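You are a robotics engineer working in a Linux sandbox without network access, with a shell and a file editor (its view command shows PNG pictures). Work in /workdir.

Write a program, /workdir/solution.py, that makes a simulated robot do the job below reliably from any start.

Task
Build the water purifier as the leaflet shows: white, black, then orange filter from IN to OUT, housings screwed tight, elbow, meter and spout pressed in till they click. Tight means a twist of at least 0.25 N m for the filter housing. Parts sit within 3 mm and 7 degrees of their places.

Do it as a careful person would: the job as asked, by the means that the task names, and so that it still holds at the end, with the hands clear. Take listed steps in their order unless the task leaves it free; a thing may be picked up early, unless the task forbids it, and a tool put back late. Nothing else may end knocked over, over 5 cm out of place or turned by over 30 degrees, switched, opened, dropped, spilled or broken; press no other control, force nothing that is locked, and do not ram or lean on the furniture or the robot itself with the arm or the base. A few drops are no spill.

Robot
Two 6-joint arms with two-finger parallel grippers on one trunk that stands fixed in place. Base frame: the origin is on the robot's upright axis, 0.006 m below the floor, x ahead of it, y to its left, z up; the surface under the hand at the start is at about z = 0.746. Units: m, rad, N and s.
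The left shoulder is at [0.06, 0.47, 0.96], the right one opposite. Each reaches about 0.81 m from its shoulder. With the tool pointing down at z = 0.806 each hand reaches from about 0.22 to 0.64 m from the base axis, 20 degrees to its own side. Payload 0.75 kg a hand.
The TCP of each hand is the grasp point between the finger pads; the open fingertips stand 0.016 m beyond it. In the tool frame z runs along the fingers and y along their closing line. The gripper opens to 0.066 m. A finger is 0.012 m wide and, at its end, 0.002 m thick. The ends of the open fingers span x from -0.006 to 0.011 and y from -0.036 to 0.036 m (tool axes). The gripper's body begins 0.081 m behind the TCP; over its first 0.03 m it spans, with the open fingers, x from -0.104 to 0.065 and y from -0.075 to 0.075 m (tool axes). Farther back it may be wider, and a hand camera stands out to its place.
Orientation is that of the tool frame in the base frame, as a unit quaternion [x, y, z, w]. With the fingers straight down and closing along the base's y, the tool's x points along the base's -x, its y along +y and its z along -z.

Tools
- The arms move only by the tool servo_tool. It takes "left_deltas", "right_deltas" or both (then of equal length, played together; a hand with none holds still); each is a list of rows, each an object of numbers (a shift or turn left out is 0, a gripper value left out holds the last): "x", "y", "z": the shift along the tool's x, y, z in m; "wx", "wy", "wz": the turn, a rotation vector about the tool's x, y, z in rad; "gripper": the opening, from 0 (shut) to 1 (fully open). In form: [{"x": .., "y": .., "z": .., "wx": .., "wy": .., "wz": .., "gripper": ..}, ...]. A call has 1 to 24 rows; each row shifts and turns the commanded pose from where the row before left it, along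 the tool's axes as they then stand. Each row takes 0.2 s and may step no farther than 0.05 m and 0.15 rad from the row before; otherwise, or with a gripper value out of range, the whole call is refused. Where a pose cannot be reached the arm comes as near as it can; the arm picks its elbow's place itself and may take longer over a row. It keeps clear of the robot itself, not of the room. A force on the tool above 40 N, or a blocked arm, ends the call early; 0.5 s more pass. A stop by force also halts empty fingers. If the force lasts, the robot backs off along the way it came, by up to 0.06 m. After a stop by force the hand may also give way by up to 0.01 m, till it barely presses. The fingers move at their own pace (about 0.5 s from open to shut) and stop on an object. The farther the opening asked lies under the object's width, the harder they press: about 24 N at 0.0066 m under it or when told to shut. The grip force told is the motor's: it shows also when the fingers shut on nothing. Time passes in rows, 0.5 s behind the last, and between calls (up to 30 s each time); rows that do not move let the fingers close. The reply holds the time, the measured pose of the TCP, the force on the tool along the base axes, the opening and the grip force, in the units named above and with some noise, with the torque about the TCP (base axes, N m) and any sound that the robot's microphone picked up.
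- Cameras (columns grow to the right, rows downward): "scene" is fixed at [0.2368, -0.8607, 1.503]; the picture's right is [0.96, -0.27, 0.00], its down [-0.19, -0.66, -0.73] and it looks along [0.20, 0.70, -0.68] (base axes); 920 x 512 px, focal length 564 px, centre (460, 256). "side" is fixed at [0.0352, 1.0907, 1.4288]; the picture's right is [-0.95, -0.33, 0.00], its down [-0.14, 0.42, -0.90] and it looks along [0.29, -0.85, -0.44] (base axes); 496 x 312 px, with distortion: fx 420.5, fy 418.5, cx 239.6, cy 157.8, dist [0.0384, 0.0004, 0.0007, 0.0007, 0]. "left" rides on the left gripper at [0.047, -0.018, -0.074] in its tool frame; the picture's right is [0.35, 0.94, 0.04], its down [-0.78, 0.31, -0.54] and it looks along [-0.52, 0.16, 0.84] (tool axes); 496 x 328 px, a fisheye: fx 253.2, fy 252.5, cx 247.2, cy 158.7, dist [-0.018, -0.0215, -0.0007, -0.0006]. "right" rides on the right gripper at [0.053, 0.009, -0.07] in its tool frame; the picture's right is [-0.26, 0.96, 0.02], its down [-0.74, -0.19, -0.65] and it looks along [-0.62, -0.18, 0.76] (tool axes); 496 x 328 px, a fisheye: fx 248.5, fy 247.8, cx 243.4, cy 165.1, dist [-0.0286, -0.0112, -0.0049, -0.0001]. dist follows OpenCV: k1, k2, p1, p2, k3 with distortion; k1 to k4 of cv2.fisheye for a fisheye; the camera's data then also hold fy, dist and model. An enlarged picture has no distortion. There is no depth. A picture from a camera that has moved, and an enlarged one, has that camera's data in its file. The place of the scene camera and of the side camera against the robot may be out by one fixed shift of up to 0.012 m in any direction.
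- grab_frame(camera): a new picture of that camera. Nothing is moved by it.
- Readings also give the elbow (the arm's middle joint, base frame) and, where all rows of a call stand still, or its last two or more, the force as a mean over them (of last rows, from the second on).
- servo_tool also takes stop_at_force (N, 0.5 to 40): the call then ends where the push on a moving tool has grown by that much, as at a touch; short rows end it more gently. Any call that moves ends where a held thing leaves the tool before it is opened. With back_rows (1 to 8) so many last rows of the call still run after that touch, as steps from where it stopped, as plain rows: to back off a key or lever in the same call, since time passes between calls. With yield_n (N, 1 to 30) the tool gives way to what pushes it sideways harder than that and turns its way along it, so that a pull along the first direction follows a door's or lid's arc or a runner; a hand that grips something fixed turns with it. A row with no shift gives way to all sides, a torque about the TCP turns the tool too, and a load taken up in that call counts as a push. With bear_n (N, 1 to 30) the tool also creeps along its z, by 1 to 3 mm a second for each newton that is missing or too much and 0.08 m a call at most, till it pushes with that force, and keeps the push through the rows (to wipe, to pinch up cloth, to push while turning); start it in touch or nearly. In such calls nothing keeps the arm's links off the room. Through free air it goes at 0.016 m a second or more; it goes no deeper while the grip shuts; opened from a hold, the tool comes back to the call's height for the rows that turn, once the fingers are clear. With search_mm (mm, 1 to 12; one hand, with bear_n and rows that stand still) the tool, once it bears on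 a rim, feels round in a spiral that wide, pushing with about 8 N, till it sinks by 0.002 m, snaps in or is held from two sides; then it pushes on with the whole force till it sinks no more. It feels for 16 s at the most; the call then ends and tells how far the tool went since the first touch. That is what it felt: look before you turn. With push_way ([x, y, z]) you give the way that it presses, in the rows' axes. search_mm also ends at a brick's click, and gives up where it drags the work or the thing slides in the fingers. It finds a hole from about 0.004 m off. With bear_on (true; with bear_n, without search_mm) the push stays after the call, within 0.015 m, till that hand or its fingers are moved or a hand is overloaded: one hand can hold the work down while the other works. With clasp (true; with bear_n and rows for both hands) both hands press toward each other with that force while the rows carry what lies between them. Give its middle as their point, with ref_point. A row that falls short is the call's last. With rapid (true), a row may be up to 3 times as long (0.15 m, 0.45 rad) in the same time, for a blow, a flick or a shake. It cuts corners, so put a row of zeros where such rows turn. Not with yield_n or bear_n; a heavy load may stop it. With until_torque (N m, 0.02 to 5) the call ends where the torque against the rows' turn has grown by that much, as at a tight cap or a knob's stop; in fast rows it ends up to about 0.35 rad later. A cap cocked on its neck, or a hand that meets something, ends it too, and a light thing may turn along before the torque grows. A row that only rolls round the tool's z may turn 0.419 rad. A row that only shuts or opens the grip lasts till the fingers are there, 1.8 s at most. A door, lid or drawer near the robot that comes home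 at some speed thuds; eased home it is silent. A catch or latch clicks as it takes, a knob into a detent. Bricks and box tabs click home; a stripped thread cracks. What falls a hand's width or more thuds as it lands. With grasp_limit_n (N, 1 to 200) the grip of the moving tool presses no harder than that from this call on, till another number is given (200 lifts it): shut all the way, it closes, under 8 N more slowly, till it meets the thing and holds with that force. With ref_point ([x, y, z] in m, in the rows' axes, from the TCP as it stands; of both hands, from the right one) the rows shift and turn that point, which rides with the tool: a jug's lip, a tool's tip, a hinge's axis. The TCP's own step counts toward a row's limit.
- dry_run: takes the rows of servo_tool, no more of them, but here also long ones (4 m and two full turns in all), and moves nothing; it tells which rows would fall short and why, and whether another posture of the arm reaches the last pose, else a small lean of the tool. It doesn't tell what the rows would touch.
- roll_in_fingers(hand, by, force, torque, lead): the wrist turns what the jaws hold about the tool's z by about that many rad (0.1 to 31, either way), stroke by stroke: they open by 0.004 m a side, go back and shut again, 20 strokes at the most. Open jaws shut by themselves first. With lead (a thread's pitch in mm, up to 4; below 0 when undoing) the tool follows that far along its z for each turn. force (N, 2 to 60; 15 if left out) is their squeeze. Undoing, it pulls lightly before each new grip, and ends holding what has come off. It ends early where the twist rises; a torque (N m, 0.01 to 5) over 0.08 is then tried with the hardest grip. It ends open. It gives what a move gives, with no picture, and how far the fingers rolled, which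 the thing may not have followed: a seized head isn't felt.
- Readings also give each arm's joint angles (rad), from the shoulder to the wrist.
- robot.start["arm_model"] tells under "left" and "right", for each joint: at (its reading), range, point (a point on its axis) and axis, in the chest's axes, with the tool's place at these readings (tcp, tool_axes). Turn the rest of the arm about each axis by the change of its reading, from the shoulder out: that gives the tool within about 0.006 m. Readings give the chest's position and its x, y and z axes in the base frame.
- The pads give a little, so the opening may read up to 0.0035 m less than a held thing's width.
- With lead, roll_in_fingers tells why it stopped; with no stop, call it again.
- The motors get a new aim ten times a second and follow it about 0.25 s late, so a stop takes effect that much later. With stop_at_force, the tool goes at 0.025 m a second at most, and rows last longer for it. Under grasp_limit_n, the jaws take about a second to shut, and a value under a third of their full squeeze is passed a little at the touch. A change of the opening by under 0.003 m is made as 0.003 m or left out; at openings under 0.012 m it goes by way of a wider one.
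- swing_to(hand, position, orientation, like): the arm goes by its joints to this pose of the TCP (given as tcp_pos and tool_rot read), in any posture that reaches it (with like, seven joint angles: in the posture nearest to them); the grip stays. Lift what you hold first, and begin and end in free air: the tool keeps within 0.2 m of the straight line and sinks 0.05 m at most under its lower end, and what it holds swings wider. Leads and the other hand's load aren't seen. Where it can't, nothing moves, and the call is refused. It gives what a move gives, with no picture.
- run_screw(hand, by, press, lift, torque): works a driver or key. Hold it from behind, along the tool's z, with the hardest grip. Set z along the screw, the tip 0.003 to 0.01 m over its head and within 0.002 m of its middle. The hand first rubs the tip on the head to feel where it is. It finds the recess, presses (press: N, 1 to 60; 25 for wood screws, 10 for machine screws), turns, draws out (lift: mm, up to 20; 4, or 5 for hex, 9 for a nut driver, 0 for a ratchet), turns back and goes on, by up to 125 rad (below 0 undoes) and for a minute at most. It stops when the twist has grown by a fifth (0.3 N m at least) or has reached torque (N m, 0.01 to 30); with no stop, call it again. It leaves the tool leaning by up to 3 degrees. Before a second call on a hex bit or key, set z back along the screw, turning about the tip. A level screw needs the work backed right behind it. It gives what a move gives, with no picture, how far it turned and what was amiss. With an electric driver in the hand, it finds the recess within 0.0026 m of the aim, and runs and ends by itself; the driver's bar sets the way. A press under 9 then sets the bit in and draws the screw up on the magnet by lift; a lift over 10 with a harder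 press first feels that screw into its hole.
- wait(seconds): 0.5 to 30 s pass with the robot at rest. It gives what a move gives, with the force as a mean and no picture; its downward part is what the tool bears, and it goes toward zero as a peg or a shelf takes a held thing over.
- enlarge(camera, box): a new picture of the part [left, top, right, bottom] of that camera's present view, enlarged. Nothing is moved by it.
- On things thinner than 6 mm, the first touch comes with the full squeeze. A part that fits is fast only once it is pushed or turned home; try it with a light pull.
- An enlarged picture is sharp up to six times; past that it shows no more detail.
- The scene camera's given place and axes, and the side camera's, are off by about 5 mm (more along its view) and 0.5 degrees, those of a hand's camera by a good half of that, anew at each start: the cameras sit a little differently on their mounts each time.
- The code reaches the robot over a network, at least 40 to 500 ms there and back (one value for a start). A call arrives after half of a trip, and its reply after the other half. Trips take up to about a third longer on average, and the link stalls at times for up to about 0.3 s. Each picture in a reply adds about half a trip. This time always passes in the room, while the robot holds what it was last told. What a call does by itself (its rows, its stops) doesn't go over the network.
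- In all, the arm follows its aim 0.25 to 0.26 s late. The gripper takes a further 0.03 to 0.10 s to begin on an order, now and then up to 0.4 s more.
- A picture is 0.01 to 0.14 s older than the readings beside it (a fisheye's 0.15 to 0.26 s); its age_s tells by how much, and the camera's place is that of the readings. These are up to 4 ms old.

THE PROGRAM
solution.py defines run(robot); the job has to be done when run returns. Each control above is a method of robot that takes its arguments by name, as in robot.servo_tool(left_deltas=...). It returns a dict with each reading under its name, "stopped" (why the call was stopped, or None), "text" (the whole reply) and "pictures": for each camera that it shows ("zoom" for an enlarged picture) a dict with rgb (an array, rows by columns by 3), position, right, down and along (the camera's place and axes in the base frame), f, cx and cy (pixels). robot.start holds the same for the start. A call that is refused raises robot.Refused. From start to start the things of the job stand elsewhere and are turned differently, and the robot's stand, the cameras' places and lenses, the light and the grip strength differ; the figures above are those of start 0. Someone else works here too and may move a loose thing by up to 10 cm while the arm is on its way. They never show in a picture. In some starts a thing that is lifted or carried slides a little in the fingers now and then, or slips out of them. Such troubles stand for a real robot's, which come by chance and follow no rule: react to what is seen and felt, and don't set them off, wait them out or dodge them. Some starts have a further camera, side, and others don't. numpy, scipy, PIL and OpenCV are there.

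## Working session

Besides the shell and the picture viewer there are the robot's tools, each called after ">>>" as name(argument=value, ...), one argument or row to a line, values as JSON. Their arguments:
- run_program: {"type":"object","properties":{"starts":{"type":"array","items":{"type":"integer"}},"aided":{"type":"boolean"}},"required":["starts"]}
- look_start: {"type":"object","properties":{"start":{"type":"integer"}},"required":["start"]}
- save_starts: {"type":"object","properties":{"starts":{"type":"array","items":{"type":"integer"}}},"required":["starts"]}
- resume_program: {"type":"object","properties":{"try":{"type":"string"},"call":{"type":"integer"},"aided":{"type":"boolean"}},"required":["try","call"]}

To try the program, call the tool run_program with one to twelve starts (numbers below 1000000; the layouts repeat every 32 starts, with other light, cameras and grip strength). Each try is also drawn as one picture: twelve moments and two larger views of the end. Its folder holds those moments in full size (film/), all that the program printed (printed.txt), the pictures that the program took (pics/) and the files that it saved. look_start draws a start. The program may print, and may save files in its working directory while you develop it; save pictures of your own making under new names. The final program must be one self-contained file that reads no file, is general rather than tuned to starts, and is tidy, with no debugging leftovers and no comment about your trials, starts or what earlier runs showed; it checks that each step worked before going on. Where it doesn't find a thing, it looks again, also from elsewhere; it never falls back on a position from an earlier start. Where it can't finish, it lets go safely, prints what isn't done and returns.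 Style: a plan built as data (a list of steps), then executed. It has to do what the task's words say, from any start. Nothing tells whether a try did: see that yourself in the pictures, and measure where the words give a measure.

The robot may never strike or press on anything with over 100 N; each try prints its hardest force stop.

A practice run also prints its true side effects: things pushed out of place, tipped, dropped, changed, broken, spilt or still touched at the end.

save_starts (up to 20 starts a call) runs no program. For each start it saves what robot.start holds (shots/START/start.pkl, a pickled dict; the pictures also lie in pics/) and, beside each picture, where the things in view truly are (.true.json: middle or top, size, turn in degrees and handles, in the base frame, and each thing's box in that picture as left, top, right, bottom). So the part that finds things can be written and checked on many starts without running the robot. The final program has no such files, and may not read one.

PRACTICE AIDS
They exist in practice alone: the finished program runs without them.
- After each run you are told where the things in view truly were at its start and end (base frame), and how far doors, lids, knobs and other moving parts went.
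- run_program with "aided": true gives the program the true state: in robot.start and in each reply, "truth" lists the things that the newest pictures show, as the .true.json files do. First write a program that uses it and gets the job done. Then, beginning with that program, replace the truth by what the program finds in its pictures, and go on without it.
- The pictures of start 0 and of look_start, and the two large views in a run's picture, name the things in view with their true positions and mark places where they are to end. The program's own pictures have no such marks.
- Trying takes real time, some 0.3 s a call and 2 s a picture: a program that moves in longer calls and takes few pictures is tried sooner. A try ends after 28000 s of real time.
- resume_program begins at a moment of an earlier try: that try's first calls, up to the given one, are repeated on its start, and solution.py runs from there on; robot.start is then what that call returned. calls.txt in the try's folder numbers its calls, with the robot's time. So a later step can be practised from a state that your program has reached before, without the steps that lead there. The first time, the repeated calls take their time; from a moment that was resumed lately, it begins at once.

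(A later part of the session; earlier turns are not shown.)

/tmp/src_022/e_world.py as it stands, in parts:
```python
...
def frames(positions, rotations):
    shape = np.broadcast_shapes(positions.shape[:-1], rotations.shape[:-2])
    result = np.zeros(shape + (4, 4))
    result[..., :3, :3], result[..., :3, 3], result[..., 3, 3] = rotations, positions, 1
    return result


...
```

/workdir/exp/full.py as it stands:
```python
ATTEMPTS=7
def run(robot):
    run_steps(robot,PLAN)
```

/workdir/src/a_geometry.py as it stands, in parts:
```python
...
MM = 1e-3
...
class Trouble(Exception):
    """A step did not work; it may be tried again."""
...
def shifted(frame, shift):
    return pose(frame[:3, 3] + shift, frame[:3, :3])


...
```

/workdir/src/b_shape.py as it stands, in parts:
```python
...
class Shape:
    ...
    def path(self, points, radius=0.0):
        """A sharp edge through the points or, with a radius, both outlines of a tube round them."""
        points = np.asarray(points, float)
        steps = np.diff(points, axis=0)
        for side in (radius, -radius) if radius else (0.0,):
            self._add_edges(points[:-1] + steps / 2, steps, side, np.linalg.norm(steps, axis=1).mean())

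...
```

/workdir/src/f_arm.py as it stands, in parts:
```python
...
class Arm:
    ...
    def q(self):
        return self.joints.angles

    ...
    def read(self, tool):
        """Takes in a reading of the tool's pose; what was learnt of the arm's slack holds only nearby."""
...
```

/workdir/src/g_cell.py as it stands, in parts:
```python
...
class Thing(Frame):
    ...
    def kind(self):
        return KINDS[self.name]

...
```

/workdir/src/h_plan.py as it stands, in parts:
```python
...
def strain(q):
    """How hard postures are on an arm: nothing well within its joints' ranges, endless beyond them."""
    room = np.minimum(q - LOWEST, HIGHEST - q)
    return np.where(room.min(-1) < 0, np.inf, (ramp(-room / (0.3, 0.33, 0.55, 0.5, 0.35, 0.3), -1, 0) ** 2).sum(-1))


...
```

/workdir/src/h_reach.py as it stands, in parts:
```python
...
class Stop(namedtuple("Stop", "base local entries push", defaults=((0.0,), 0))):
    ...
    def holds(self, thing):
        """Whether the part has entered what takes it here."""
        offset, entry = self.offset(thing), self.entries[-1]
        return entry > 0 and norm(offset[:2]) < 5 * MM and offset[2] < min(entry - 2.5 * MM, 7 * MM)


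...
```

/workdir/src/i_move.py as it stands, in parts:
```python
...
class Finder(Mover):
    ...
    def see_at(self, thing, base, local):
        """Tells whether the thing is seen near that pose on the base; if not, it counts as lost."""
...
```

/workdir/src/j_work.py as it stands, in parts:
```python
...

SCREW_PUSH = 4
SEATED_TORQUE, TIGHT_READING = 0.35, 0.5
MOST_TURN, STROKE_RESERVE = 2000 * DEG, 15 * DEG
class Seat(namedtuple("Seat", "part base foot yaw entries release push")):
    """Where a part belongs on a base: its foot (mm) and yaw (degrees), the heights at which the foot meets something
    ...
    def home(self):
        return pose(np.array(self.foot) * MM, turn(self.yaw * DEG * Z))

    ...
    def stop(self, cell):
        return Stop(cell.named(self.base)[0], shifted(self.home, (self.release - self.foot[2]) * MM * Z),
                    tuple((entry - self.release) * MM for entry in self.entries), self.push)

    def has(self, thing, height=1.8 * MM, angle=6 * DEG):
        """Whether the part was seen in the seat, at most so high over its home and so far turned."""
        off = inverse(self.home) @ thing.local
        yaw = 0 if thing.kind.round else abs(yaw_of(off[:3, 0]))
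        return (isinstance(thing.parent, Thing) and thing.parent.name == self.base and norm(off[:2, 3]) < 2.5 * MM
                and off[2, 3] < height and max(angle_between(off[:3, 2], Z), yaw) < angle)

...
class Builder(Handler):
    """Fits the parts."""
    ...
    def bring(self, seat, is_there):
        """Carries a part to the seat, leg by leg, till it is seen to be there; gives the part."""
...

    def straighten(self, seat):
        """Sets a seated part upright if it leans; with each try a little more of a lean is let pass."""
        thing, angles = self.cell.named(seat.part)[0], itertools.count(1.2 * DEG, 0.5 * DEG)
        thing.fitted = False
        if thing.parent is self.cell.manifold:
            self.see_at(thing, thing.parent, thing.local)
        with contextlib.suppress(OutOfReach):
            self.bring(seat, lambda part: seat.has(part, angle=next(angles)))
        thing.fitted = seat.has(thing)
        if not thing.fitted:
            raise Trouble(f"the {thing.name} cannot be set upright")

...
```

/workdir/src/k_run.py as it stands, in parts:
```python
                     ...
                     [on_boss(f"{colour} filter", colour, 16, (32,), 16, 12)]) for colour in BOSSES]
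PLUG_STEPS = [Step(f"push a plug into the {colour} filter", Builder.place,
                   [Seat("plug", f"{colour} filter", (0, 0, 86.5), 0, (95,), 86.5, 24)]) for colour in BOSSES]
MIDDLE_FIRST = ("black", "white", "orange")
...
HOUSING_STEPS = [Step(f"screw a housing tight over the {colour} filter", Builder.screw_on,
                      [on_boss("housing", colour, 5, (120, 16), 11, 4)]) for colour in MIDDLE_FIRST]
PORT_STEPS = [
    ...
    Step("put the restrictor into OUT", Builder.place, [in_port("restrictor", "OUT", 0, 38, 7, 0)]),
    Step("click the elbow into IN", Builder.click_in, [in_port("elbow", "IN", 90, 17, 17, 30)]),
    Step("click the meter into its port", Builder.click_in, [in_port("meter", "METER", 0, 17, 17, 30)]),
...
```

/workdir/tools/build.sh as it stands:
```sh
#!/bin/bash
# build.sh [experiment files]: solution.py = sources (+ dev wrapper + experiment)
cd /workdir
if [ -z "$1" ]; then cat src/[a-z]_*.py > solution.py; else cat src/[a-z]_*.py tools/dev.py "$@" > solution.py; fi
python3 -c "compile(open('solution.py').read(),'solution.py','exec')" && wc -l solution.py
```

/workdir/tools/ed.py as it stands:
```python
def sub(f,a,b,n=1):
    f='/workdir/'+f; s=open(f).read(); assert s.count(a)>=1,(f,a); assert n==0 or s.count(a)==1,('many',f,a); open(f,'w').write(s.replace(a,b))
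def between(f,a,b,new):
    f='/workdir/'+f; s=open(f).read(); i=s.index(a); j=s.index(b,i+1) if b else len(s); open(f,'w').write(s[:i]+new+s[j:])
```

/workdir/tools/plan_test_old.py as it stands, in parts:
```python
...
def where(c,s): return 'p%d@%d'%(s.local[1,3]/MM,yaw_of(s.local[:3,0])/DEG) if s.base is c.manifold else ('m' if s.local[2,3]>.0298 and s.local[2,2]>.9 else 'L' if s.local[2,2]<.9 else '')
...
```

```bash
cd /workdir && cat src/h_reach.py; sed -n 1,100p src/h_plan.py
```

```text
# ---------------------------------------------------------------------------------------------- grasps and relays

# The hand's frame in the part's frame, the part's width between the fingers, and how much the hold is disliked.
Hold = namedtuple("Hold", "frame width cost")
# One carry: the part, the arm, its hold, where the part is let go, and whether that is its goal.
Leg = namedtuple("Leg", "thing arm hold stop last")


class Stop(namedtuple("Stop", "base local entries push", defaults=((0.0,), 0))):
    """A part's pose on a frame where it is taken or let go, the heights over that at which it enters or meets
    something, and the hardest push that it gets there."""

    @property
    def pose(self):
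        return self.base.pose @ self.local

    def offset(self, thing):
        return thing.pose[:3, 3] - self.pose[:3, 3]

    def holds(self, thing):
        """Whether the part has entered what takes it here."""
        offset, entry = self.offset(thing), self.entries[-1]
        return entry > 0 and norm(offset[:2]) < 5 * MM and offset[2] < min(entry - 2.5 * MM, 7 * MM)


AZIMUTHS = frames(np.zeros(3), spin(2, np.arange(0, 360, 10) * DEG))
BACKING = 0.06
HOVER = 0.018
LEG_COST = 2.0
# The ports in which a fitting may stand loosely for a new hold, and how deep it then stands.
RELAY_PORTS = {"elbow": ("IN",), "spout": ("OUT", "METER")}
LOOSE_DEPTH = 0.014
PORT_INSERTS = {"IN": "strainer", "OUT": "restrictor"}


def opening_for(width):
    return min(width + 14 * MM, 3 * width, FULL_OPENING)


def way_back(thing, place, hand):
    """The shift by which open fingers leave a part at that place: up past its top, as far as that keeps it between
    them; but from the spout, whose arch may be in that way, they draw straight back."""
    if thing.name == "spout":
        return -0.11 * hand[..., :3, 2]
    closing, top = hand[..., :3, 1], apply(place, thing.shape.skin)[:, 2].max()
    length = np.maximum(top + 0.022 - hand[..., 2:3, 3], BACKING)
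    return length * unit(Z - closing * closing[..., 2:] - 0.01 * hand[..., :3, 2])


def hand_on(grip, closing, approach):
    """The hand's frame on a part that it holds at the grip."""
    rotation, tip = np.c_[cross(closing, approach), closing, approach], FINGER[0, 2]
    origin = grip.point - rotation @ (3.45 - 0.08 * grip.bite, 0, tip - grip.bite)
    if grip.floor is not None and approach[2] < -0.45:
        pad = origin + np.array([(x, 0, tip - back) for back in range(12)
                                 for x in np.linspace(-1.55 - 0.365 * back, 8.45 + 0.2 * back, 11)]) @ rotation.T
        rise = max(grip.floor - pad[:, 2].min(), 0) * Z
        touching = pad[np.abs((pad + rise - grip.point)[:, 2]) < 1.5]
        origin = origin + rise + (grip.point - touching.mean(0)) * (1, 1, 0)
    return pose(origin * MM, rotation)


@functools.cache
def holds_of(name):
    """The ways to hold a part; those of a round one stand for every turn about its axis."""
    kind, holds = KINDS[name], []
    tilts = np.arange(0 if kind.round else -170, 181, 5 if len(kind.grips) == 1 else 10) * DEG

    def gap(hand, balls):
        return (kind.shape.distance(apply(hand, balls[:, :3])) - balls[:, 3]).min()

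    for grip in kind.grips:
        ways = [Y] if kind.round else [turn(angle * DEG * Z) @ X for angle in range(0, 180, 15)]
        wide, shut = np.vstack([finger_balls(opening_for(grip.width * MM)), BODY * MM]), finger_balls(grip.width * MM)
        for closing, tilt, flip in itertools.product(ways if grip.closing is None else [grip.closing], tilts, (1, -1)):
            frame = hand_on(grip, flip * closing, turn(closing * tilt) @ -Z)
            if gap(frame, wide) > 2.5 * MM and gap(frame, shut) > -1.5 * MM:
                holds.append(Hold(frame, grip.width * MM, grip.cost + 0.25 * min(tilt ** 2, 1.2)))
    return holds


def posture_costs(arm, thing, stop, hands):
    """The strain of taking or leaving a part at the stop with the hand at each of these frames."""
    backs, lifts = hands.copy(), hands.copy()
    backs[..., :3, 3] += way_back(thing, stop.pose, hands)
    lifts[..., 2, 3] += stop.entries[0] + HOVER
    q = arm.posture(np.stack([hands, backs, lifts]))
    slanted = np.abs(hands[..., 2, 1])
    mishaps = sum((step_size(hands, shunned) < 3) * (np.linalg.norm((hands - shunned)[..., 3], axis=-1) < 0.015)
                  for shunned in arm.shunned)
    return np.where((np.ptp(q, axis=0).max(-1) < 1.3) & (hands[..., 2, 2] < 0.05) & (slanted < 0.75),
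                    strain(q).max(0) + strain(q[0]) + 2 * slanted ** 2 + 0.7 * mishaps ** 2, np.inf)


def room_costs(cell, arm, thing, place, hands, width, foreseen):
    """How tight it is for the hand to come to each of these frames and leave: by the part itself, and by all else."""
    backs = way_back(thing, place, hands)
    shares = np.linspace(0, 1, 12 if thing.name == "spout" else 4) ** 1.3
    ways = np.repeat(hands[:, None], len(shares), axis=1)
    ways[..., :3, 3] += backs[:, None] * shares[:, None]
    q, opening = arm.posture(ways), opening_for(width)
    own = gaps_to(thing.shape, place, *arm.balls(q, opening)).min((1, 2)) / (opening - width) * 2
    middles, radii = arm.balls(q, opening, finger_balls(width)[::2, :3])
    gaps = np.min([clearances(cell, middles, radii, [thing])]
                  + [gaps_to(*obstacle, middles, radii) for obstacle in foreseen], axis=0)
    tips, body = gaps[..., radii == 0].min((1, 2)), gaps[..., radii > 0].min((1, 2))
    costs = (0.6 * ramp(-tips, -4 * MM, 0) ** 2 + 3 * ramp(-tips, 0.5 * MM, 2.5 * MM)
             + 1.5 * ramp(-body, -0.02, 0) ** 2 + 3 * ramp(-body, -2 * MM, MM))
    return (np.where(own > 0.3, 3 * ramp(-own, -0.8, 0) ** 2, np.inf),
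            np.where((tips > -2.5 * MM) & (body > -MM), costs, np.inf))


def overhung(cell, thing):
    """Whether a loose part would be knocked from below as this one is lifted."""
    points = apply(thing.pose, thing.shape.skin) + np.linspace(0.015, 0.075, 7)[:, None, None] * Z
    return any(gaps_to(other.shape, other.pose, points, np.zeros(1)).min() < -2 * MM
               for other in cell.loose if other is not thing)


def free_spots(cell, thing, rest, apart, count):
    """Spots on the table, in its frame, with room for the part in that resting pose."""
    low, high, sides = cell.ground.min_bound, cell.ground.max_bound, cell.ground.equations
    spots = np.stack(np.meshgrid(*(np.arange(a, b, 0.02) for a, b in zip(low, high)), [0]), -1).reshape(-1, 3)
    spots = spots[(spots[:, :2] @ sides[:, :2].T + sides[:, 2]).max(1) < -0.01]
    radius = np.linalg.norm(apply(rest, thing.shape.skin)[:, :2], axis=1).max()
    columns = apply(cell.table.pose, spots[:, None] + np.array([0.004, 0.02, 0.06])[:, None] * Z)
    room = np.min([gaps_to(other.shape, other.pose, columns, np.array(radius)).min(1)
                   for other in cell.known if other is not thing], axis=0)
    room = np.minimum(room, 0.035) - 0.01 * np.linalg.norm(spots - (0.4, 0, 0), axis=1)
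    return list(spots[peaks(spots, room, apart, count, 0.008)])


def table_stops(cell, thing):
    """Where the part may be put down on the table, in each way that suits it; an upset one also on its side."""
    stops, upset = [], thing.toppled_at(thing.pose) or (thing.kind.round and thing.pose[2, 2] < -0.5)
    for down in (X, -Z) if upset else thing.kind.relays:
        rest = resting(thing.shape, down)
        if thing.kind.round and abs(down[2]) == 1:
            stops += [Stop(cell.table, shifted(rest, spot)) for spot in free_spots(cell, thing, rest, 0.05, 60)]
        else:
            stops += [Stop(cell.table, pose(spot) @ spun @ rest)
                      for spot in free_spots(cell, thing, rest, 0.09, 24) for spun in AZIMUTHS[::3]]
    return stops


def port_stops(cell, thing, later=False):
    """Where a fitting may stand loosely: in its ports, if they are free and have their inserts, now or later."""
    ports = [port for port in RELAY_PORTS.get(thing.name, ())
             if later or all(insert.fitted for insert in cell.named(PORT_INSERTS.get(port)))]
    feet = [np.array(PORTS[port]) * MM - LOOSE_DEPTH * Z for port in ports]
    others = [inverse(cell.manifold.pose) @ other.pose
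              for other in cell.known if other.name in FITTINGS and other is not thing]
    return [Stop(cell.manifold, pose(foot) @ spun, (LOOSE_DEPTH,)) for foot in feet for spun in AZIMUTHS[::3]
            if all(norm(other[:3, 3] - foot) > 0.01 for other in others)]


def ledge_stops(cell, thing):
    """Where a round part may stand for a moment on the manifold."""
    spots = [apply(cell.manifold.local, np.array([-0.064, y, 0])) for y in (-0.07, -0.045, -0.02)]
    return [Stop(cell.table, pose(spot)) for spot in spots if thing.kind.round
            and all(norm(other.local[:2, 3] - spot[:2]) > 0.09 for other in cell.loose if other is not thing)]


class Carries:
    """The cheapest chain of carries that takes a part to the first of the stops, by way of the others if need be.

    The room for the hand is checked only where a chain needs it. Foreseen obstacles are pairs of a shape and its
    pose; with early, the part goes to a relay now, before they are there. A toppled part is stood up first."""

    def __init__(self, cell, thing, stops, foreseen=(), early=False):
        self.cell, self.thing, self.foreseen, self.early = cell, thing, foreseen, early
        self.stops = [Stop(thing.parent, thing.local, (thing.depth,))] + stops
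        bearer = cell.arm_with(thing)
        holds = holds_of(thing.name) + ([Hold(inverse(thing.local), bearer.opening + MM, 2)] if bearer else [])
        self.options = [(arm, hold) for arm in cell.arms.values() for hold in holds]
        self.azimuths = AZIMUTHS if thing.kind.round else AZIMUTHS[:1]
        self.costs = np.full((len(self.stops), len(self.options), len(self.azimuths)), np.inf, np.float32)
        self.checked = np.zeros(self.costs.shape[:2], bool)
        turned = self.azimuths @ np.array([hold.frame for hold in holds])[:, None]
        dislikes = np.array([hold.cost for hold in holds])[:, None] + np.zeros(turned.shape[:2])
        for i, stop in enumerate(self.stops):
            hands = stop.pose @ turned
            lows = hands[..., 2, 3] + (hands[..., 2, :3] @ (BODY[:, :3] * MM).T - BODY[:, 3] * MM).min(-1)
            for costs, arm in zip(np.split(self.costs[i], 2), cell.arms.values()):
                wrists = hands[..., :3, 3] - HAND_LENGTH * hands[..., :3, 2] - SHOULDERS[arm.side]
                fine = (lows > cell.table.pose[2, 3]) & ((wrists ** 2).sum(-1) < 0.61 ** 2) & (hands[..., 2, 2] < 0.05)
                costs[fine] = posture_costs(arm, thing, stop, hands[fine]) + (dislikes[fine] + LEG_COST) / 2
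        self.held = (1 + HANDS.index(bearer.side)) * len(holds) - 1 if bearer else None
        if bearer:
            self.costs[0], self.checked[0] = np.inf, True
            self.costs[0, self.held, 0] = 0
        elif overhung(cell, thing):
            self.costs[0] = np.inf
        self.least = self.costs.min(2)
        places = [thing.taken_from if bearer else thing.pose] + [stop.pose for stop in stops]
        self.last_leg_costs = np.array([4 * LEG_COST * thing.toppled_at(place) for place in places])
        self.last_leg_costs[0] += np.inf if early else 0

    def check(self, i, k):
        (arm, hold), place, fine = self.options[k], self.stops[i].pose, np.isfinite(self.costs[i, k])
        own, others = room_costs(self.cell, arm, self.thing, place, place @ self.azimuths[fine] @ hold.frame,
                                 hold.width, () if self.early and i == 0 else self.foreseen)
        self.costs[i, k, fine] += others if k == self.held else others + own
        if i == 1 and not self.thing.kind.round and self.stops[1].holds(self.thing):
            self.costs[1, k] += free_turn(self.cell, arm, self.thing, hold.frame, hold.width, self.stops[1]) is None
        self.least[i, k], self.checked[i, k] = self.costs[i, k].min(), True

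    def chain(self):
        """The cost of the cheapest chain, and its carries, each as (from, option, to)."""
        totals, trail = np.where(np.arange(len(self.stops)) == 0, 0, np.inf), {}
        for count in range(4):
            taken = totals[:, None] + self.least
            taken[0 if count else 1:2] = np.inf
            left, taken_last = taken.min(0) + self.least, taken + self.last_leg_costs[:, None]
            left[1:2] = taken_last.min(0) + self.least[1:2]
            for i in np.flatnonzero(left.min(1) < totals):
                k = left[i].argmin()
                totals[i], trail[i] = left[i, k], ((taken_last if i == 1 else taken)[:, k].argmin(), k, i)
        carries = [trail[1]] if 1 in trail else []
        while carries and carries[0][0] != 0:
            carries.insert(0, trail[carries[0][0]])
        return totals[1], carries

    def best(self):
        """The cost of the cheapest chain that has room, and its first leg."""
        for _ in range(2000):
            cost, carries = self.chain()
            if not carries:
                break
            unchecked = {(i, k) for start, k, end in carries for i in (start, end) if not self.checked[i, k]}
            for i, k in unchecked:
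                self.check(i, k)
            if not unchecked:
                start, k, end = carries[0]
                (arm, hold), stop = self.options[k], self.stops[end]
                taken, left = (self.azimuths[self.costs[i, k].argmin()] for i in (start, end))
                return cost, Leg(self.thing, arm, hold._replace(frame=taken @ hold.frame),
                                 stop._replace(local=stop.local @ left @ inverse(taken)), end == 1)
        return np.inf, None


def cheapest(choices):
    return min((carries.best() for carries in choices), key=lambda plan: plan[0], default=(np.inf, None))


def next_leg(cell, things, goal, foreseen=()):
    """The cost of bringing the handiest of the parts to the goal, and the first leg of that."""
    cost, leg = cheapest(Carries(cell, thing, [goal], foreseen) for thing in things)
    if cost < 2 * LEG_COST + 0.3:
        return cost, leg
    relays = [table_stops(cell, thing) + ledge_stops(cell, thing) + port_stops(cell, thing, bool(foreseen))
              for thing in things]
    return cheapest(Carries(cell, thing, [goal] + stops, foreseen) for thing, stops in zip(things, relays))


def early_leg(cell, thing, goal, foreseen):
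    """The cost of bringing the part to the goal if it is first set aside on the table, and that first leg."""
    return Carries(cell, thing, [goal] + table_stops(cell, thing), foreseen, early=True).best()


def better_early(cell, thing, goal, foreseen):
    """Whether the foreseen obstacles would make the part much harder to fetch than it is now."""
    if all(norm((place[:3, 3] - thing.middle)[:2]) > 0.25 for _, place in foreseen):
        return False
    with cell.without([other for other in cell.loose if other is not thing]):
        late = next_leg(cell, [thing], goal, foreseen)[0]
        return late > 2 * LEG_COST + 1 and early_leg(cell, thing, goal, foreseen)[0] + 1 < late


def clearing_leg(cell, thing, wanted):
    """The leg, if any, that takes a part out of the way of the wanted one: to a spare port, or else to the table."""
    stops = [stop for stop in table_stops(cell, thing) if norm((stop.pose[:3, 3] - wanted.middle)[:2]) > 0.2]
    stops.sort(key=lambda stop: step_size(stop.pose, thing.pose) + stop.pose[0, 3] / 0.03)
    for some in (port_stops(cell, thing) if wanted.name != "meter" else [], stops[:12], stops[12:80]):
        leg = cheapest(Carries(cell, thing, [stop]) for stop in some)[1]
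        if leg:
            return leg._replace(last=False)
    return None


def resting_leg(cell, thing):
    """The leg, if any, that puts a held part down on the nearest free spot, with the least turn that lets it rest."""
    down = -thing.pose[2, :3]
    spun = turn(yaw_of(down) * Z) if thing.kind.round else np.eye(3)
    for way in sorted((spun @ way for way in thing.kind.downs), key=lambda way: angle_between(way, down)):
        rest = resting(thing.shape, way)
        rest = pose(rotation=thing.pose[:3, :3] @ turn_onto(unit(way), down) @ rest[:3, :3].T) @ rest
        for spot in sorted(free_spots(cell, thing, rest, 0.05, 60), key=lambda spot: norm((spot - thing.middle)[:2])):
            leg = Carries(cell, thing, [Stop(cell.table, shifted(rest, spot))]).best()[1]
            if leg:
                return leg._replace(last=False)
    return None


def longest_stroke(cell, thing):
    """The leg whose hold can turn an upright part farthest clockwise from where it takes it, and that angle."""
    carries, best, best_worth = Carries(cell, thing, []), None, 0
    for k in np.flatnonzero(np.isfinite(carries.costs[0]).sum(1) > 2):
        carries.check(0, k)
        (arm, hold), costs = carries.options[k], carries.costs[0, k] - LEG_COST / 2
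        q = arm.posture(thing.pose @ AZIMUTHS @ hold.frame)
        smooth = np.abs(q - np.roll(q, 1, axis=0)).max(1) < 0.5
        for first, count in itertools.product(range(len(AZIMUTHS)), range(2, 19)):
            passed = np.arange(first, first - count - 1, -1)
            worth = smooth[passed[:-1]].all() * (count - 1.7) / (1.5 + hold.cost + costs[passed].max())
            if worth > best_worth:
                taken = hold._replace(frame=AZIMUTHS[first] @ hold.frame)
                best, best_worth = (Leg(thing, arm, taken, carries.stops[0], False), count * 10 * DEG), worth
    if not best:
        raise Trouble(f"no room to turn the {thing.name}")
    return best

# ---------------------------------------------------------------------------------------------------- planning

def strain(q):
    """How hard postures are on an arm: nothing well within its joints' ranges, endless beyond them."""
    room = np.minimum(q - LOWEST, HIGHEST - q)
    return np.where(room.min(-1) < 0, np.inf, (ramp(-room / (0.3, 0.33, 0.55, 0.5, 0.35, 0.3), -1, 0) ** 2).sum(-1))


def gaps_to(shape, place, middles, radii):
    """How far the balls stay from the shape, if that is less than 4 cm."""
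    local = apply(inverse(place), middles)
    near = np.linalg.norm(local - shape.bounds[0], axis=-1) - radii < shape.bounds[1] + 0.04
    gaps = np.full(near.shape, 0.04)
    gaps[near] = np.minimum(shape.distance(local[near]) - np.broadcast_to(radii, near.shape)[near], 0.04)
    return gaps


def clearances(cell, middles, radii, ignored=()):
    """How far the balls stay from the robot's stand, the wall, the table and the things on it."""
    gaps = np.minimum(middles[..., 2] - cell.table.pose[2, 3], WORK_AREA[1, 0] - middles[..., 0]) - radii
    gaps = np.minimum(gaps, gaps_to(stand_shape(), pose(), middles, radii))
    for thing in cell.known:
        if thing not in ignored:
            gaps = np.minimum(gaps, gaps_to(thing.shape, thing.pose, middles, radii))
    return gaps


def retreats(side, q):
    """Postures that lead away from this one: up, back along the tool, aside, and up about the shoulder."""
    start, postures = tool_at(side, q), [q]
    shifts = [rise * Z - back * start[:3, 2] for rise, back
              in ((0.04, 0), (0.09, 0), (0.15, 0), (0.22, 0), (0.015, 0.04), (0.07, 0.07), (0.14, 0.12))]
    for shift in shifts + [0.04 * (Z + way) for way in (X, Y, -X, -Y)]:
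        wrist = apply(start, -HAND_LENGTH * Z) + shift - SHOULDERS[side]
        tool = shifted(start, shift - unit(wrist) * max(norm(wrist) - 0.6, 0))
        postures.append(np.clip(posture(side, tool), np.minimum(LOWEST, q), np.maximum(HIGHEST, q)))
    return postures + [angles - (0, 0.25, 0, 0, 0, 0) for angles in postures[:8:2]]


def paced(side, corners, pace):
    """Postures a row apart along the corners, which start and end gently."""
    dense = np.vstack([np.linspace(a, b, 20, endpoint=False) for a, b in zip(corners, corners[1:])] + [corners[-1]])
    tools = tool_at(side, dense)
    steps = np.maximum(step_size(tools[:-1], tools[1:]), np.abs(np.diff(dense, axis=0)).max(1) / 0.2)
    lengths = np.r_[0, np.cumsum(steps)]
    rows = np.arange(int(lengths[-1] / pace) + 3)
    speeds = np.minimum(np.minimum((rows + 1) / 2, (rows[::-1] + 0.5) / 2.5), 1)
    marks = np.cumsum(speeds) / speeds.sum() * lengths[-1]
    return np.stack([np.interp(marks, lengths, angles) for angles in dense.T], -1)


def straight(arm, start, end, hand):
    """The postures, if any, in which the hand, at that frame on a guide, takes the guide straight from start to end."""
    twist, shares = twist_between(start, end), np.linspace(0, 1, int(step_size(start, end) / 0.3) + 2)
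    path = arm.posture(np.array([nudged(start, twist * share) for share in shares]) @ hand)
    return path[1:] if np.abs(np.diff(path, axis=0)).max() < 0.6 else None


def free_turn(cell, arm, thing, hand, width, stop):
    """The postures, if any, that turn a part within the stop that it stands in, and keep clear of everything."""
    path = straight(arm, thing.pose, shifted(stop.pose, stop.offset(thing)[2] * Z), hand)
    if path is None:
        return None
    gaps = clearances(cell, *arm.balls(path, width, apply(inverse(hand), thing.shape.skin)), [thing])
    return path if (gaps > np.minimum(gaps[[0, -1]].min(0), 0.01) - 3 * MM).all() else None


def route(cell, arm, goal, pace):
    """The postures of a way to the goal that keeps the arm and its load clear of everything; a tight way is slow."""
    load = apply(arm.load.local, arm.load.shape.skin) if arm.load else None
    nodes = np.array(retreats(arm.side, arm.q) + retreats(arm.side, goal)[::-1])
    ends, radii = arm.balls(nodes[[0, -1]], arm.opening, load)
    end_gaps = clearances(cell, ends, radii, [arm.load]).min(1)

    def shortfall(a, b):
        middles = arm.balls(paced(arm.side, [a, b], 0.4), arm.opening, load)[0]
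        gaps = clearances(cell, middles, radii, [arm.load]).min(1)
        moves = np.linalg.norm(middles[:, None] - ends, axis=-1).max(-1)
        wanted = np.minimum((end_gaps - 2 * MM + 0.12 * moves).min(1), 0.035)
        narrow = gaps < np.minimum(wanted, 0.4 * wanted + MM)
        return np.where(gaps < np.minimum(wanted, 3 * MM), np.inf, np.maximum(wanted - gaps, 0) + 0.1 * narrow).max()

    tools, shortfalls = tool_at(arm.side, nodes), {}
    costs = 1 + np.maximum(step_size(tools[:, None], tools), np.abs(nodes[:, None] - nodes).max(-1) / 0.2)
    while True:
        trail, chain = dijkstra(costs, indices=0, return_predecessors=True)[1], [len(nodes) - 1]
        while trail[chain[0]] >= 0:
            chain.insert(0, trail[chain[0]])
        if chain[0]:
            raise Trouble("no free way for the arm")
        unchecked = [edge for edge in itertools.pairwise(chain) if edge not in shortfalls]
        if not unchecked:
            tightness = max(shortfalls[edge] for edge in itertools.pairwise(chain)) / 0.01
            return paced(arm.side, nodes[chain], pace / min(1 + tightness, 5))
        for edge in unchecked:
            shortfalls[edge] = shortfall(*nodes[list(edge)])
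            costs[edge] += 1.5 * shortfalls[edge] / MM
```

```bash
cd /workdir && cat > tools/snaps.py <<'E'
import os,re,sys,numpy as np
num=lambda l,k=1:np.array(l.split('[')[k].split(']')[0].replace(',',' ').split(),float)
part=sys.argv[1]; home={'spout':(-78,-125,180),'elbow':(-78,125,90)}[part]
dy=lambda y:(y-home[2]+180)%360-180
for run in sorted(os.listdir('runs')):
    if run[:3]<sys.argv[2] or not os.path.exists(f'runs/{run}/log.txt'): continue
    L=open(f'runs/{run}/log.txt').readlines(); seen=None; cur=None; leg=''
    for i,l in enumerate(L):
        if ' LEG ' in l: cur=l.split()[3]; leg=' '.join(l.split()[5:9]) if cur==part else leg
        if 'SOUND snap' in l and cur==part:
            at=next((num(m) for m in L[i:i+4] if '  at [' in m),None); mv=next((m for m in L[i:i+4] if ' move ' in m),None)
            after=next((num(m) for m in L[i:] if f'SEEN {part} True' in m),None)
            if at is not None and after is not None and seen is not None: print(run[:3],run[9:].rjust(3),l.split()[0].rjust(4),'before lean %4.1f %4.1f yaw %5.1f'%(seen[3],seen[4],dy(seen[5])),'| off %4.1f %4.1f'%tuple(at[:2]-home[:2]),'err %4.1f %4.1f'%tuple(num(mv)[:2]),'push',mv.split()[-1],'| after %5.1f'%dy(after[5]),leg)
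        if f'SEEN {part} True' in l: seen=num(l)
E
python3 tools/snaps.py spout 027
```

```text
027  16 1129 before lean -2.9 -0.3 yaw   0.7 | off -1.0 -1.4 err  0.6 -1.7 push 12 | after   4.4 0.0s right held tilt
027  17 1164 before lean -3.3 -0.5 yaw   0.3 | off -1.0 -0.1 err -1.1  0.1 push 12 | after  -0.1 0.0s right held tilt
027  18 1143 before lean -2.6 -0.2 yaw   0.7 | off -0.7  0.9 err -0.8  1.9 push 18 | after   0.7 0.0s right held tilt
027  19 1193 before lean -2.6 -0.1 yaw  -3.4 | off -1.3  0.5 err -1.7  1.3 push 12 | after  -0.2 0.0s right held tilt
027  21 1152 before lean -2.9 -0.4 yaw   3.4 | off  0.5 -0.1 err  0.5  0.1 push 18 | after  -0.3 0.0s right held tilt
028  20 1188 before lean -3.4 -0.2 yaw   2.0 | off -1.2  0.4 err -1.6  0.6 push 12 | after   1.3 0.0s right held tilt
028  52 1118 before lean -2.7 -0.5 yaw  -0.3 | off -0.9  0.9 err -1.4  1.3 push 12 | after  -0.3 0.0s right held tilt
028  84 1130 before lean -3.0 -0.2 yaw   0.2 | off  0.2  0.4 err  0.1  0.3 push 24 | after   1.2 0.0s right held tilt
032  23 1353 before lean -3.3 -1.5 yaw   1.1 | off -0.3 -0.3 err -0.4 -0.1 push 12 | after   1.4 0.0s right held tilt
032  27 1129 before lean -2.9  0.4 yaw  -1.1 | off -0.6 -0.4 err -0.5 -0.4 push 12 | after   1.9 0.0s right held tilt
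032  31 1076 before lean -2.4 -0.5 yaw  -1.6 | off -2.4  1.4 err -5.1  4.6 push 18 | after   3.0 0.0s right held tilt
033  28 1142 before lean -3.6 -1.2 yaw   2.6 | off  0.7  0.6 err  0.5  0.5 push 12 | after  -0.2 0.0s right held tilt
033  47 1017 before lean -2.5  0.9 yaw  -3.8 | off -2.1  1.4 err -5.0  4.5 push 18 | after   0.9 0.0s right held tilt
033  55 1286 before lean -2.2 -1.2 yaw   0.4 | off  0.6  0.2 err  0.4  0.2 push 12 | after   0.3 0.0s right held tilt
033  59 1227 before lean -2.7  0.5 yaw   2.1 | off -1.4 -0.1 err -1.6 -0.1 push 6 | after   1.4 0.0s right held tilt
033  60 1137 before lean -2.8 -0.1 yaw  -1.0 | off -0.8  0.7 err -1.4  1.3 push 18 | after   2.4 0.0s right held tilt
034   0 1651 before lean -2.6 -0.6 yaw  -1.1 | off -0.9  0.3 err -0.9  0.2 push 18 | after   0.9 0.0s right held tilt
034   5 1450 before lean -3.2  0.2 yaw  -1.6 | off -1.1  0.7 err -1.1  0.8 push 12 | after  -0.1 0.0s right held tilt
035   0 1409 before lean -3.3  0.4 yaw  -2.3 | off -0.3  0.3 err -0.2  0.3 push 18 | after  -0.2 0.0s right held tilt
035   3 1405 before lean -2.3  1.2 yaw  -3.6 | off  0.3  0.1 err  0.2  0.1 push 18 | after   0.9 0.0s right held tilt
035   7 1479 before lean -3.6 -0.2 yaw   0.8 | off  0.0 -0.1 err -0.1 -0.2 push 18 | after  -0.6 0.0s right held tilt
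035   9 1648 before lean -2.5  0.2 yaw  -1.3 | off -0.2  1.4 err -0.1  1.9 push 18 | after  -0.8 0.0s right held tilt
037 101 1114 before lean -2.5 -0.1 yaw  -0.4 | off -1.6  1.0 err -4.4  3.2 push 18 | after   5.1 0.0s right held tilt
037 102 1162 before lean -3.1  0.5 yaw  -2.2 | off -1.2  0.4 err -1.1  0.3 push 24 | after   0.4 0.0s right held tilt
037 104 1041 before lean -2.5 -0.3 yaw   0.8 | off -0.1 -0.4 err -0.3 -0.4 push 12 | after   0.6 0.0s right held tilt
037 107 1060 before lean -2.7  0.0 yaw  -1.7 | off  0.3 -0.2 err  0.3 -0.2 push 12 | after  -0.3 0.0s right held tilt
037  92 1164 before lean -3.4 -0.7 yaw   0.9 | off -1.1  1.9 err -1.1  3.3 push 12 | after  -2.4 0.0s right held tilt
037  95 1110 before lean -3.0  0.9 yaw  -2.2 | off -0.6  0.6 err -0.5  0.7 push 18 | after   0.1 0.0s right held tilt
038 108 1160 before lean -3.2 -0.7 yaw   1.5 | off  0.1 -0.4 err  0.0 -0.3 push 12 | after   0.7 0.0s right held tilt
038 110 1173 before lean -3.1 -0.3 yaw  -1.7 | off -1.2  0.2 err -2.3  1.4 push 18 | after   2.7 0.0s right held tilt
038 111 1101 before lean -2.3 -1.3 yaw  -2.4 | off -4.3  1.8 err -6.8  5.1 push 18 | after  -9.1 0.0s right held tilt
038 111 1239 before lean -2.8  0.2 yaw  -2.6 | off -2.9  1.2 err -5.5  4.4 push 18 | after   2.0 0.0s right held tilt
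038 112 1167 before lean -3.2 -1.3 yaw  -2.3 | off -1.1  0.5 err -1.8  1.2 push 18 | after   4.7 0.0s right held tilt
038 113 1182 before lean -3.1 -0.3 yaw   0.5 | off -0.4  0.7 err -0.4  1.0 push 6 | after   0.6 0.0s right held tilt
038 132 1155 before lean -2.6 -0.7 yaw   1.3 | off -0.6  1.1 err -0.4  1.9 push 12 | after  -2.9 0.0s right held tilt
038 138 1196 before lean -2.9 -0.5 yaw  -1.9 | off  0.6  0.3 err  0.4  0.2 push 12 | after   0.0 0.0s right held tilt
```

```bash
cd /workdir && python3 - <<'E'
exec(open('/workdir/tools/ed.py').read())
sub('src/h_reach.py','''    """The strain of taking or leaving a part at the stop with the hand at each of these frames."""
''','''    """The strain of taking or leaving a part at the stop with the hand at each of these frames. A round part that is
    held in the stop already is best left as it is turned."""
''')
sub('src/h_reach.py','''    return np.where((np.ptp(q, axis=0).max(-1) < 1.3) & (hands[..., 2, 2] < 0.05) & (slanted < 0.75),
                    strain(q).max(0) + strain(q[0]) + 2 * slanted ** 2 + 0.7 * mishaps ** 2, np.inf)
''','''    turns = np.abs(q[0] - arm.q).max(-1) * (arm.load is thing and thing.kind.round and stop.holds(thing))
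    return np.where((np.ptp(q, axis=0).max(-1) < 1.3) & (hands[..., 2, 2] < 0.05) & (slanted < 0.75),
                    strain(q).max(0) + strain(q[0]) + 2 * slanted ** 2 + 0.7 * mishaps ** 2 + 0.5 * turns, np.inf)
''')
sub('src/j_work.py','''    def straighten(self, seat):''','''    def press_in(self, seat):
        """Presses a plug in, and harder if it stands proud; with each try a little more of that is let pass.

        If it seems to lie too deep, its lower rim has been taken for its upper one, and it is sought higher up."""
        heights = iter((1.4 * MM, 1.9 * MM))

        def is_home(plug):
            if seat.has(plug, -2.5 * MM):
                self.see_at(plug, plug.parent, shifted(seat.home, 6 * MM * Z))
            return seat.has(plug, 6 * MM) and seat.has(plug, next(heights, 2.3 * MM))

        self.bring(seat, lambda plug: seat.has(plug, 6 * MM))
        self.bring(seat._replace(push=FIRM_PUSH), is_home).fitted = True

    def straighten(self, seat):''')
sub('src/j_work.py','SCREW_PUSH = 4\n','SCREW_PUSH, FIRM_PUSH = 4, 30\n')
sub('src/k_run.py','''filter", Builder.place,
                   [Seat("plug"''','''filter", Builder.press_in,
                   [Seat("plug"''')
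sub('src/k_run.py','17, 17, 30)','17, 17, FIRM_PUSH)',0)
sub('src/k_run.py','(120, 16), 11, 4)','(120, 16), 11, SCREW_PUSH)')
E
tools/build.sh exp/full.py; sed -n 128,175p src/f_arm.py
```

```text
2882 solution.py
        self.side, self.work, self.load, self.opening = side, None, None, FULL_OPENING
        self.way_out, self.shunned, self.tries_with_load = None, [], 0
        self.joints = Joints(estimate, side)
        self.wrist = Frame(estimate, self.joints, pose(), SLACK)
        self.hand = Frame(estimate, self.wrist, pose(), spreads(0.5, 0.2))
        tool = self.tool_in(start)
        self.joints.read = posture(side, tool)
        self.mount = inverse(tool) @ picture_pose(start["pictures"][side])
        self.camera = Frame(estimate, self.wrist, self.mount, spreads(3.5, 0.4))
        self.drive = Drive(side, self.joints.read)
        lens = self.mount[:3, 3] - 0.009 * self.mount[:3, 2]
        self.body = np.vstack([BODY * MM, np.r_[lens, 0.016], np.r_[lens * (0.65, 1, 1.15), 0.012]])

    @property
    def q(self):
        return self.joints.angles

    def tool_in(self, reply):
        return pose(reply[f"{self.side}_tcp_pos"], Rotation.from_quat(reply[f"{self.side}_tool_rot"]).as_matrix())

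    def read(self, tool):
        """Takes in a reading of the tool's pose; what was learnt of the arm's slack holds only nearby."""
        q = posture(self.side, tool)
        kept = np.exp(-np.abs(q - self.joints.read).sum() / 0.8)
        self.joints.read = q
        self.wrist.local = nudged(pose(), kept * twist_between(pose(), self.wrist.local))
        self.wrist.fade(kept)
        self.wrist.loosen((1 - kept ** 2) * SLACK)

    def posture(self, hand):
        return posture(self.side, hand @ inverse(self.wrist.local @ self.hand.local))

    def balls(self, q, opening, load=None):
        """The middles of balls that cover the forearm, the gripper and points of a load, and their radii."""
        tool, _, points = links(self.side, q)
        local = np.vstack([finger_balls(opening), self.body] + ([] if load is None else [np.c_[load, 0 * load[:, 0]]]))
        middles = local[:, :3] @ np.swapaxes(tool[..., :3, :3], -1, -2) + tool[..., None, :3, 3]
        shares = np.linspace(0.15, 1, 6)[:, None]
        forearm = points[..., None, 3, :] * (1 - shares) + points[..., None, 2, :] * shares
        return np.concatenate([middles, forearm], -2), np.r_[local[:, 3], np.full(len(shares), 0.036)]

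    def screens(self, own_view):
        """The shapes with which the arm hides things, and their poses."""
        fingers = (fingers_shape(round(self.opening / MM)), self.hand.pose)
        return [fingers] if own_view else [fingers, (arm_shape(self.side, self.q), pose())]
```

```bash
cd /workdir && python3 - <<'E'
exec(open('/workdir/tools/ed.py').read())
sub('src/j_work.py','''            if seat.has(plug, -2.5 * MM):
                self.see_at(plug, plug.parent, shifted(seat.home, 6 * MM * Z))
''','''            if seat.has(plug, -2.5 * MM) and not self.see_at(plug, plug.parent, shifted(seat.home, 6 * MM * Z)):
                raise Trouble("the plug is not seen in its filter")
''')
E
tools/build.sh exp/full.py; df -h /workdir | tail -1; du -sh runs
```

```text
2882 solution.py
/dev/vda        252G  8.3G   73G  11% /
6.8G	runs
```

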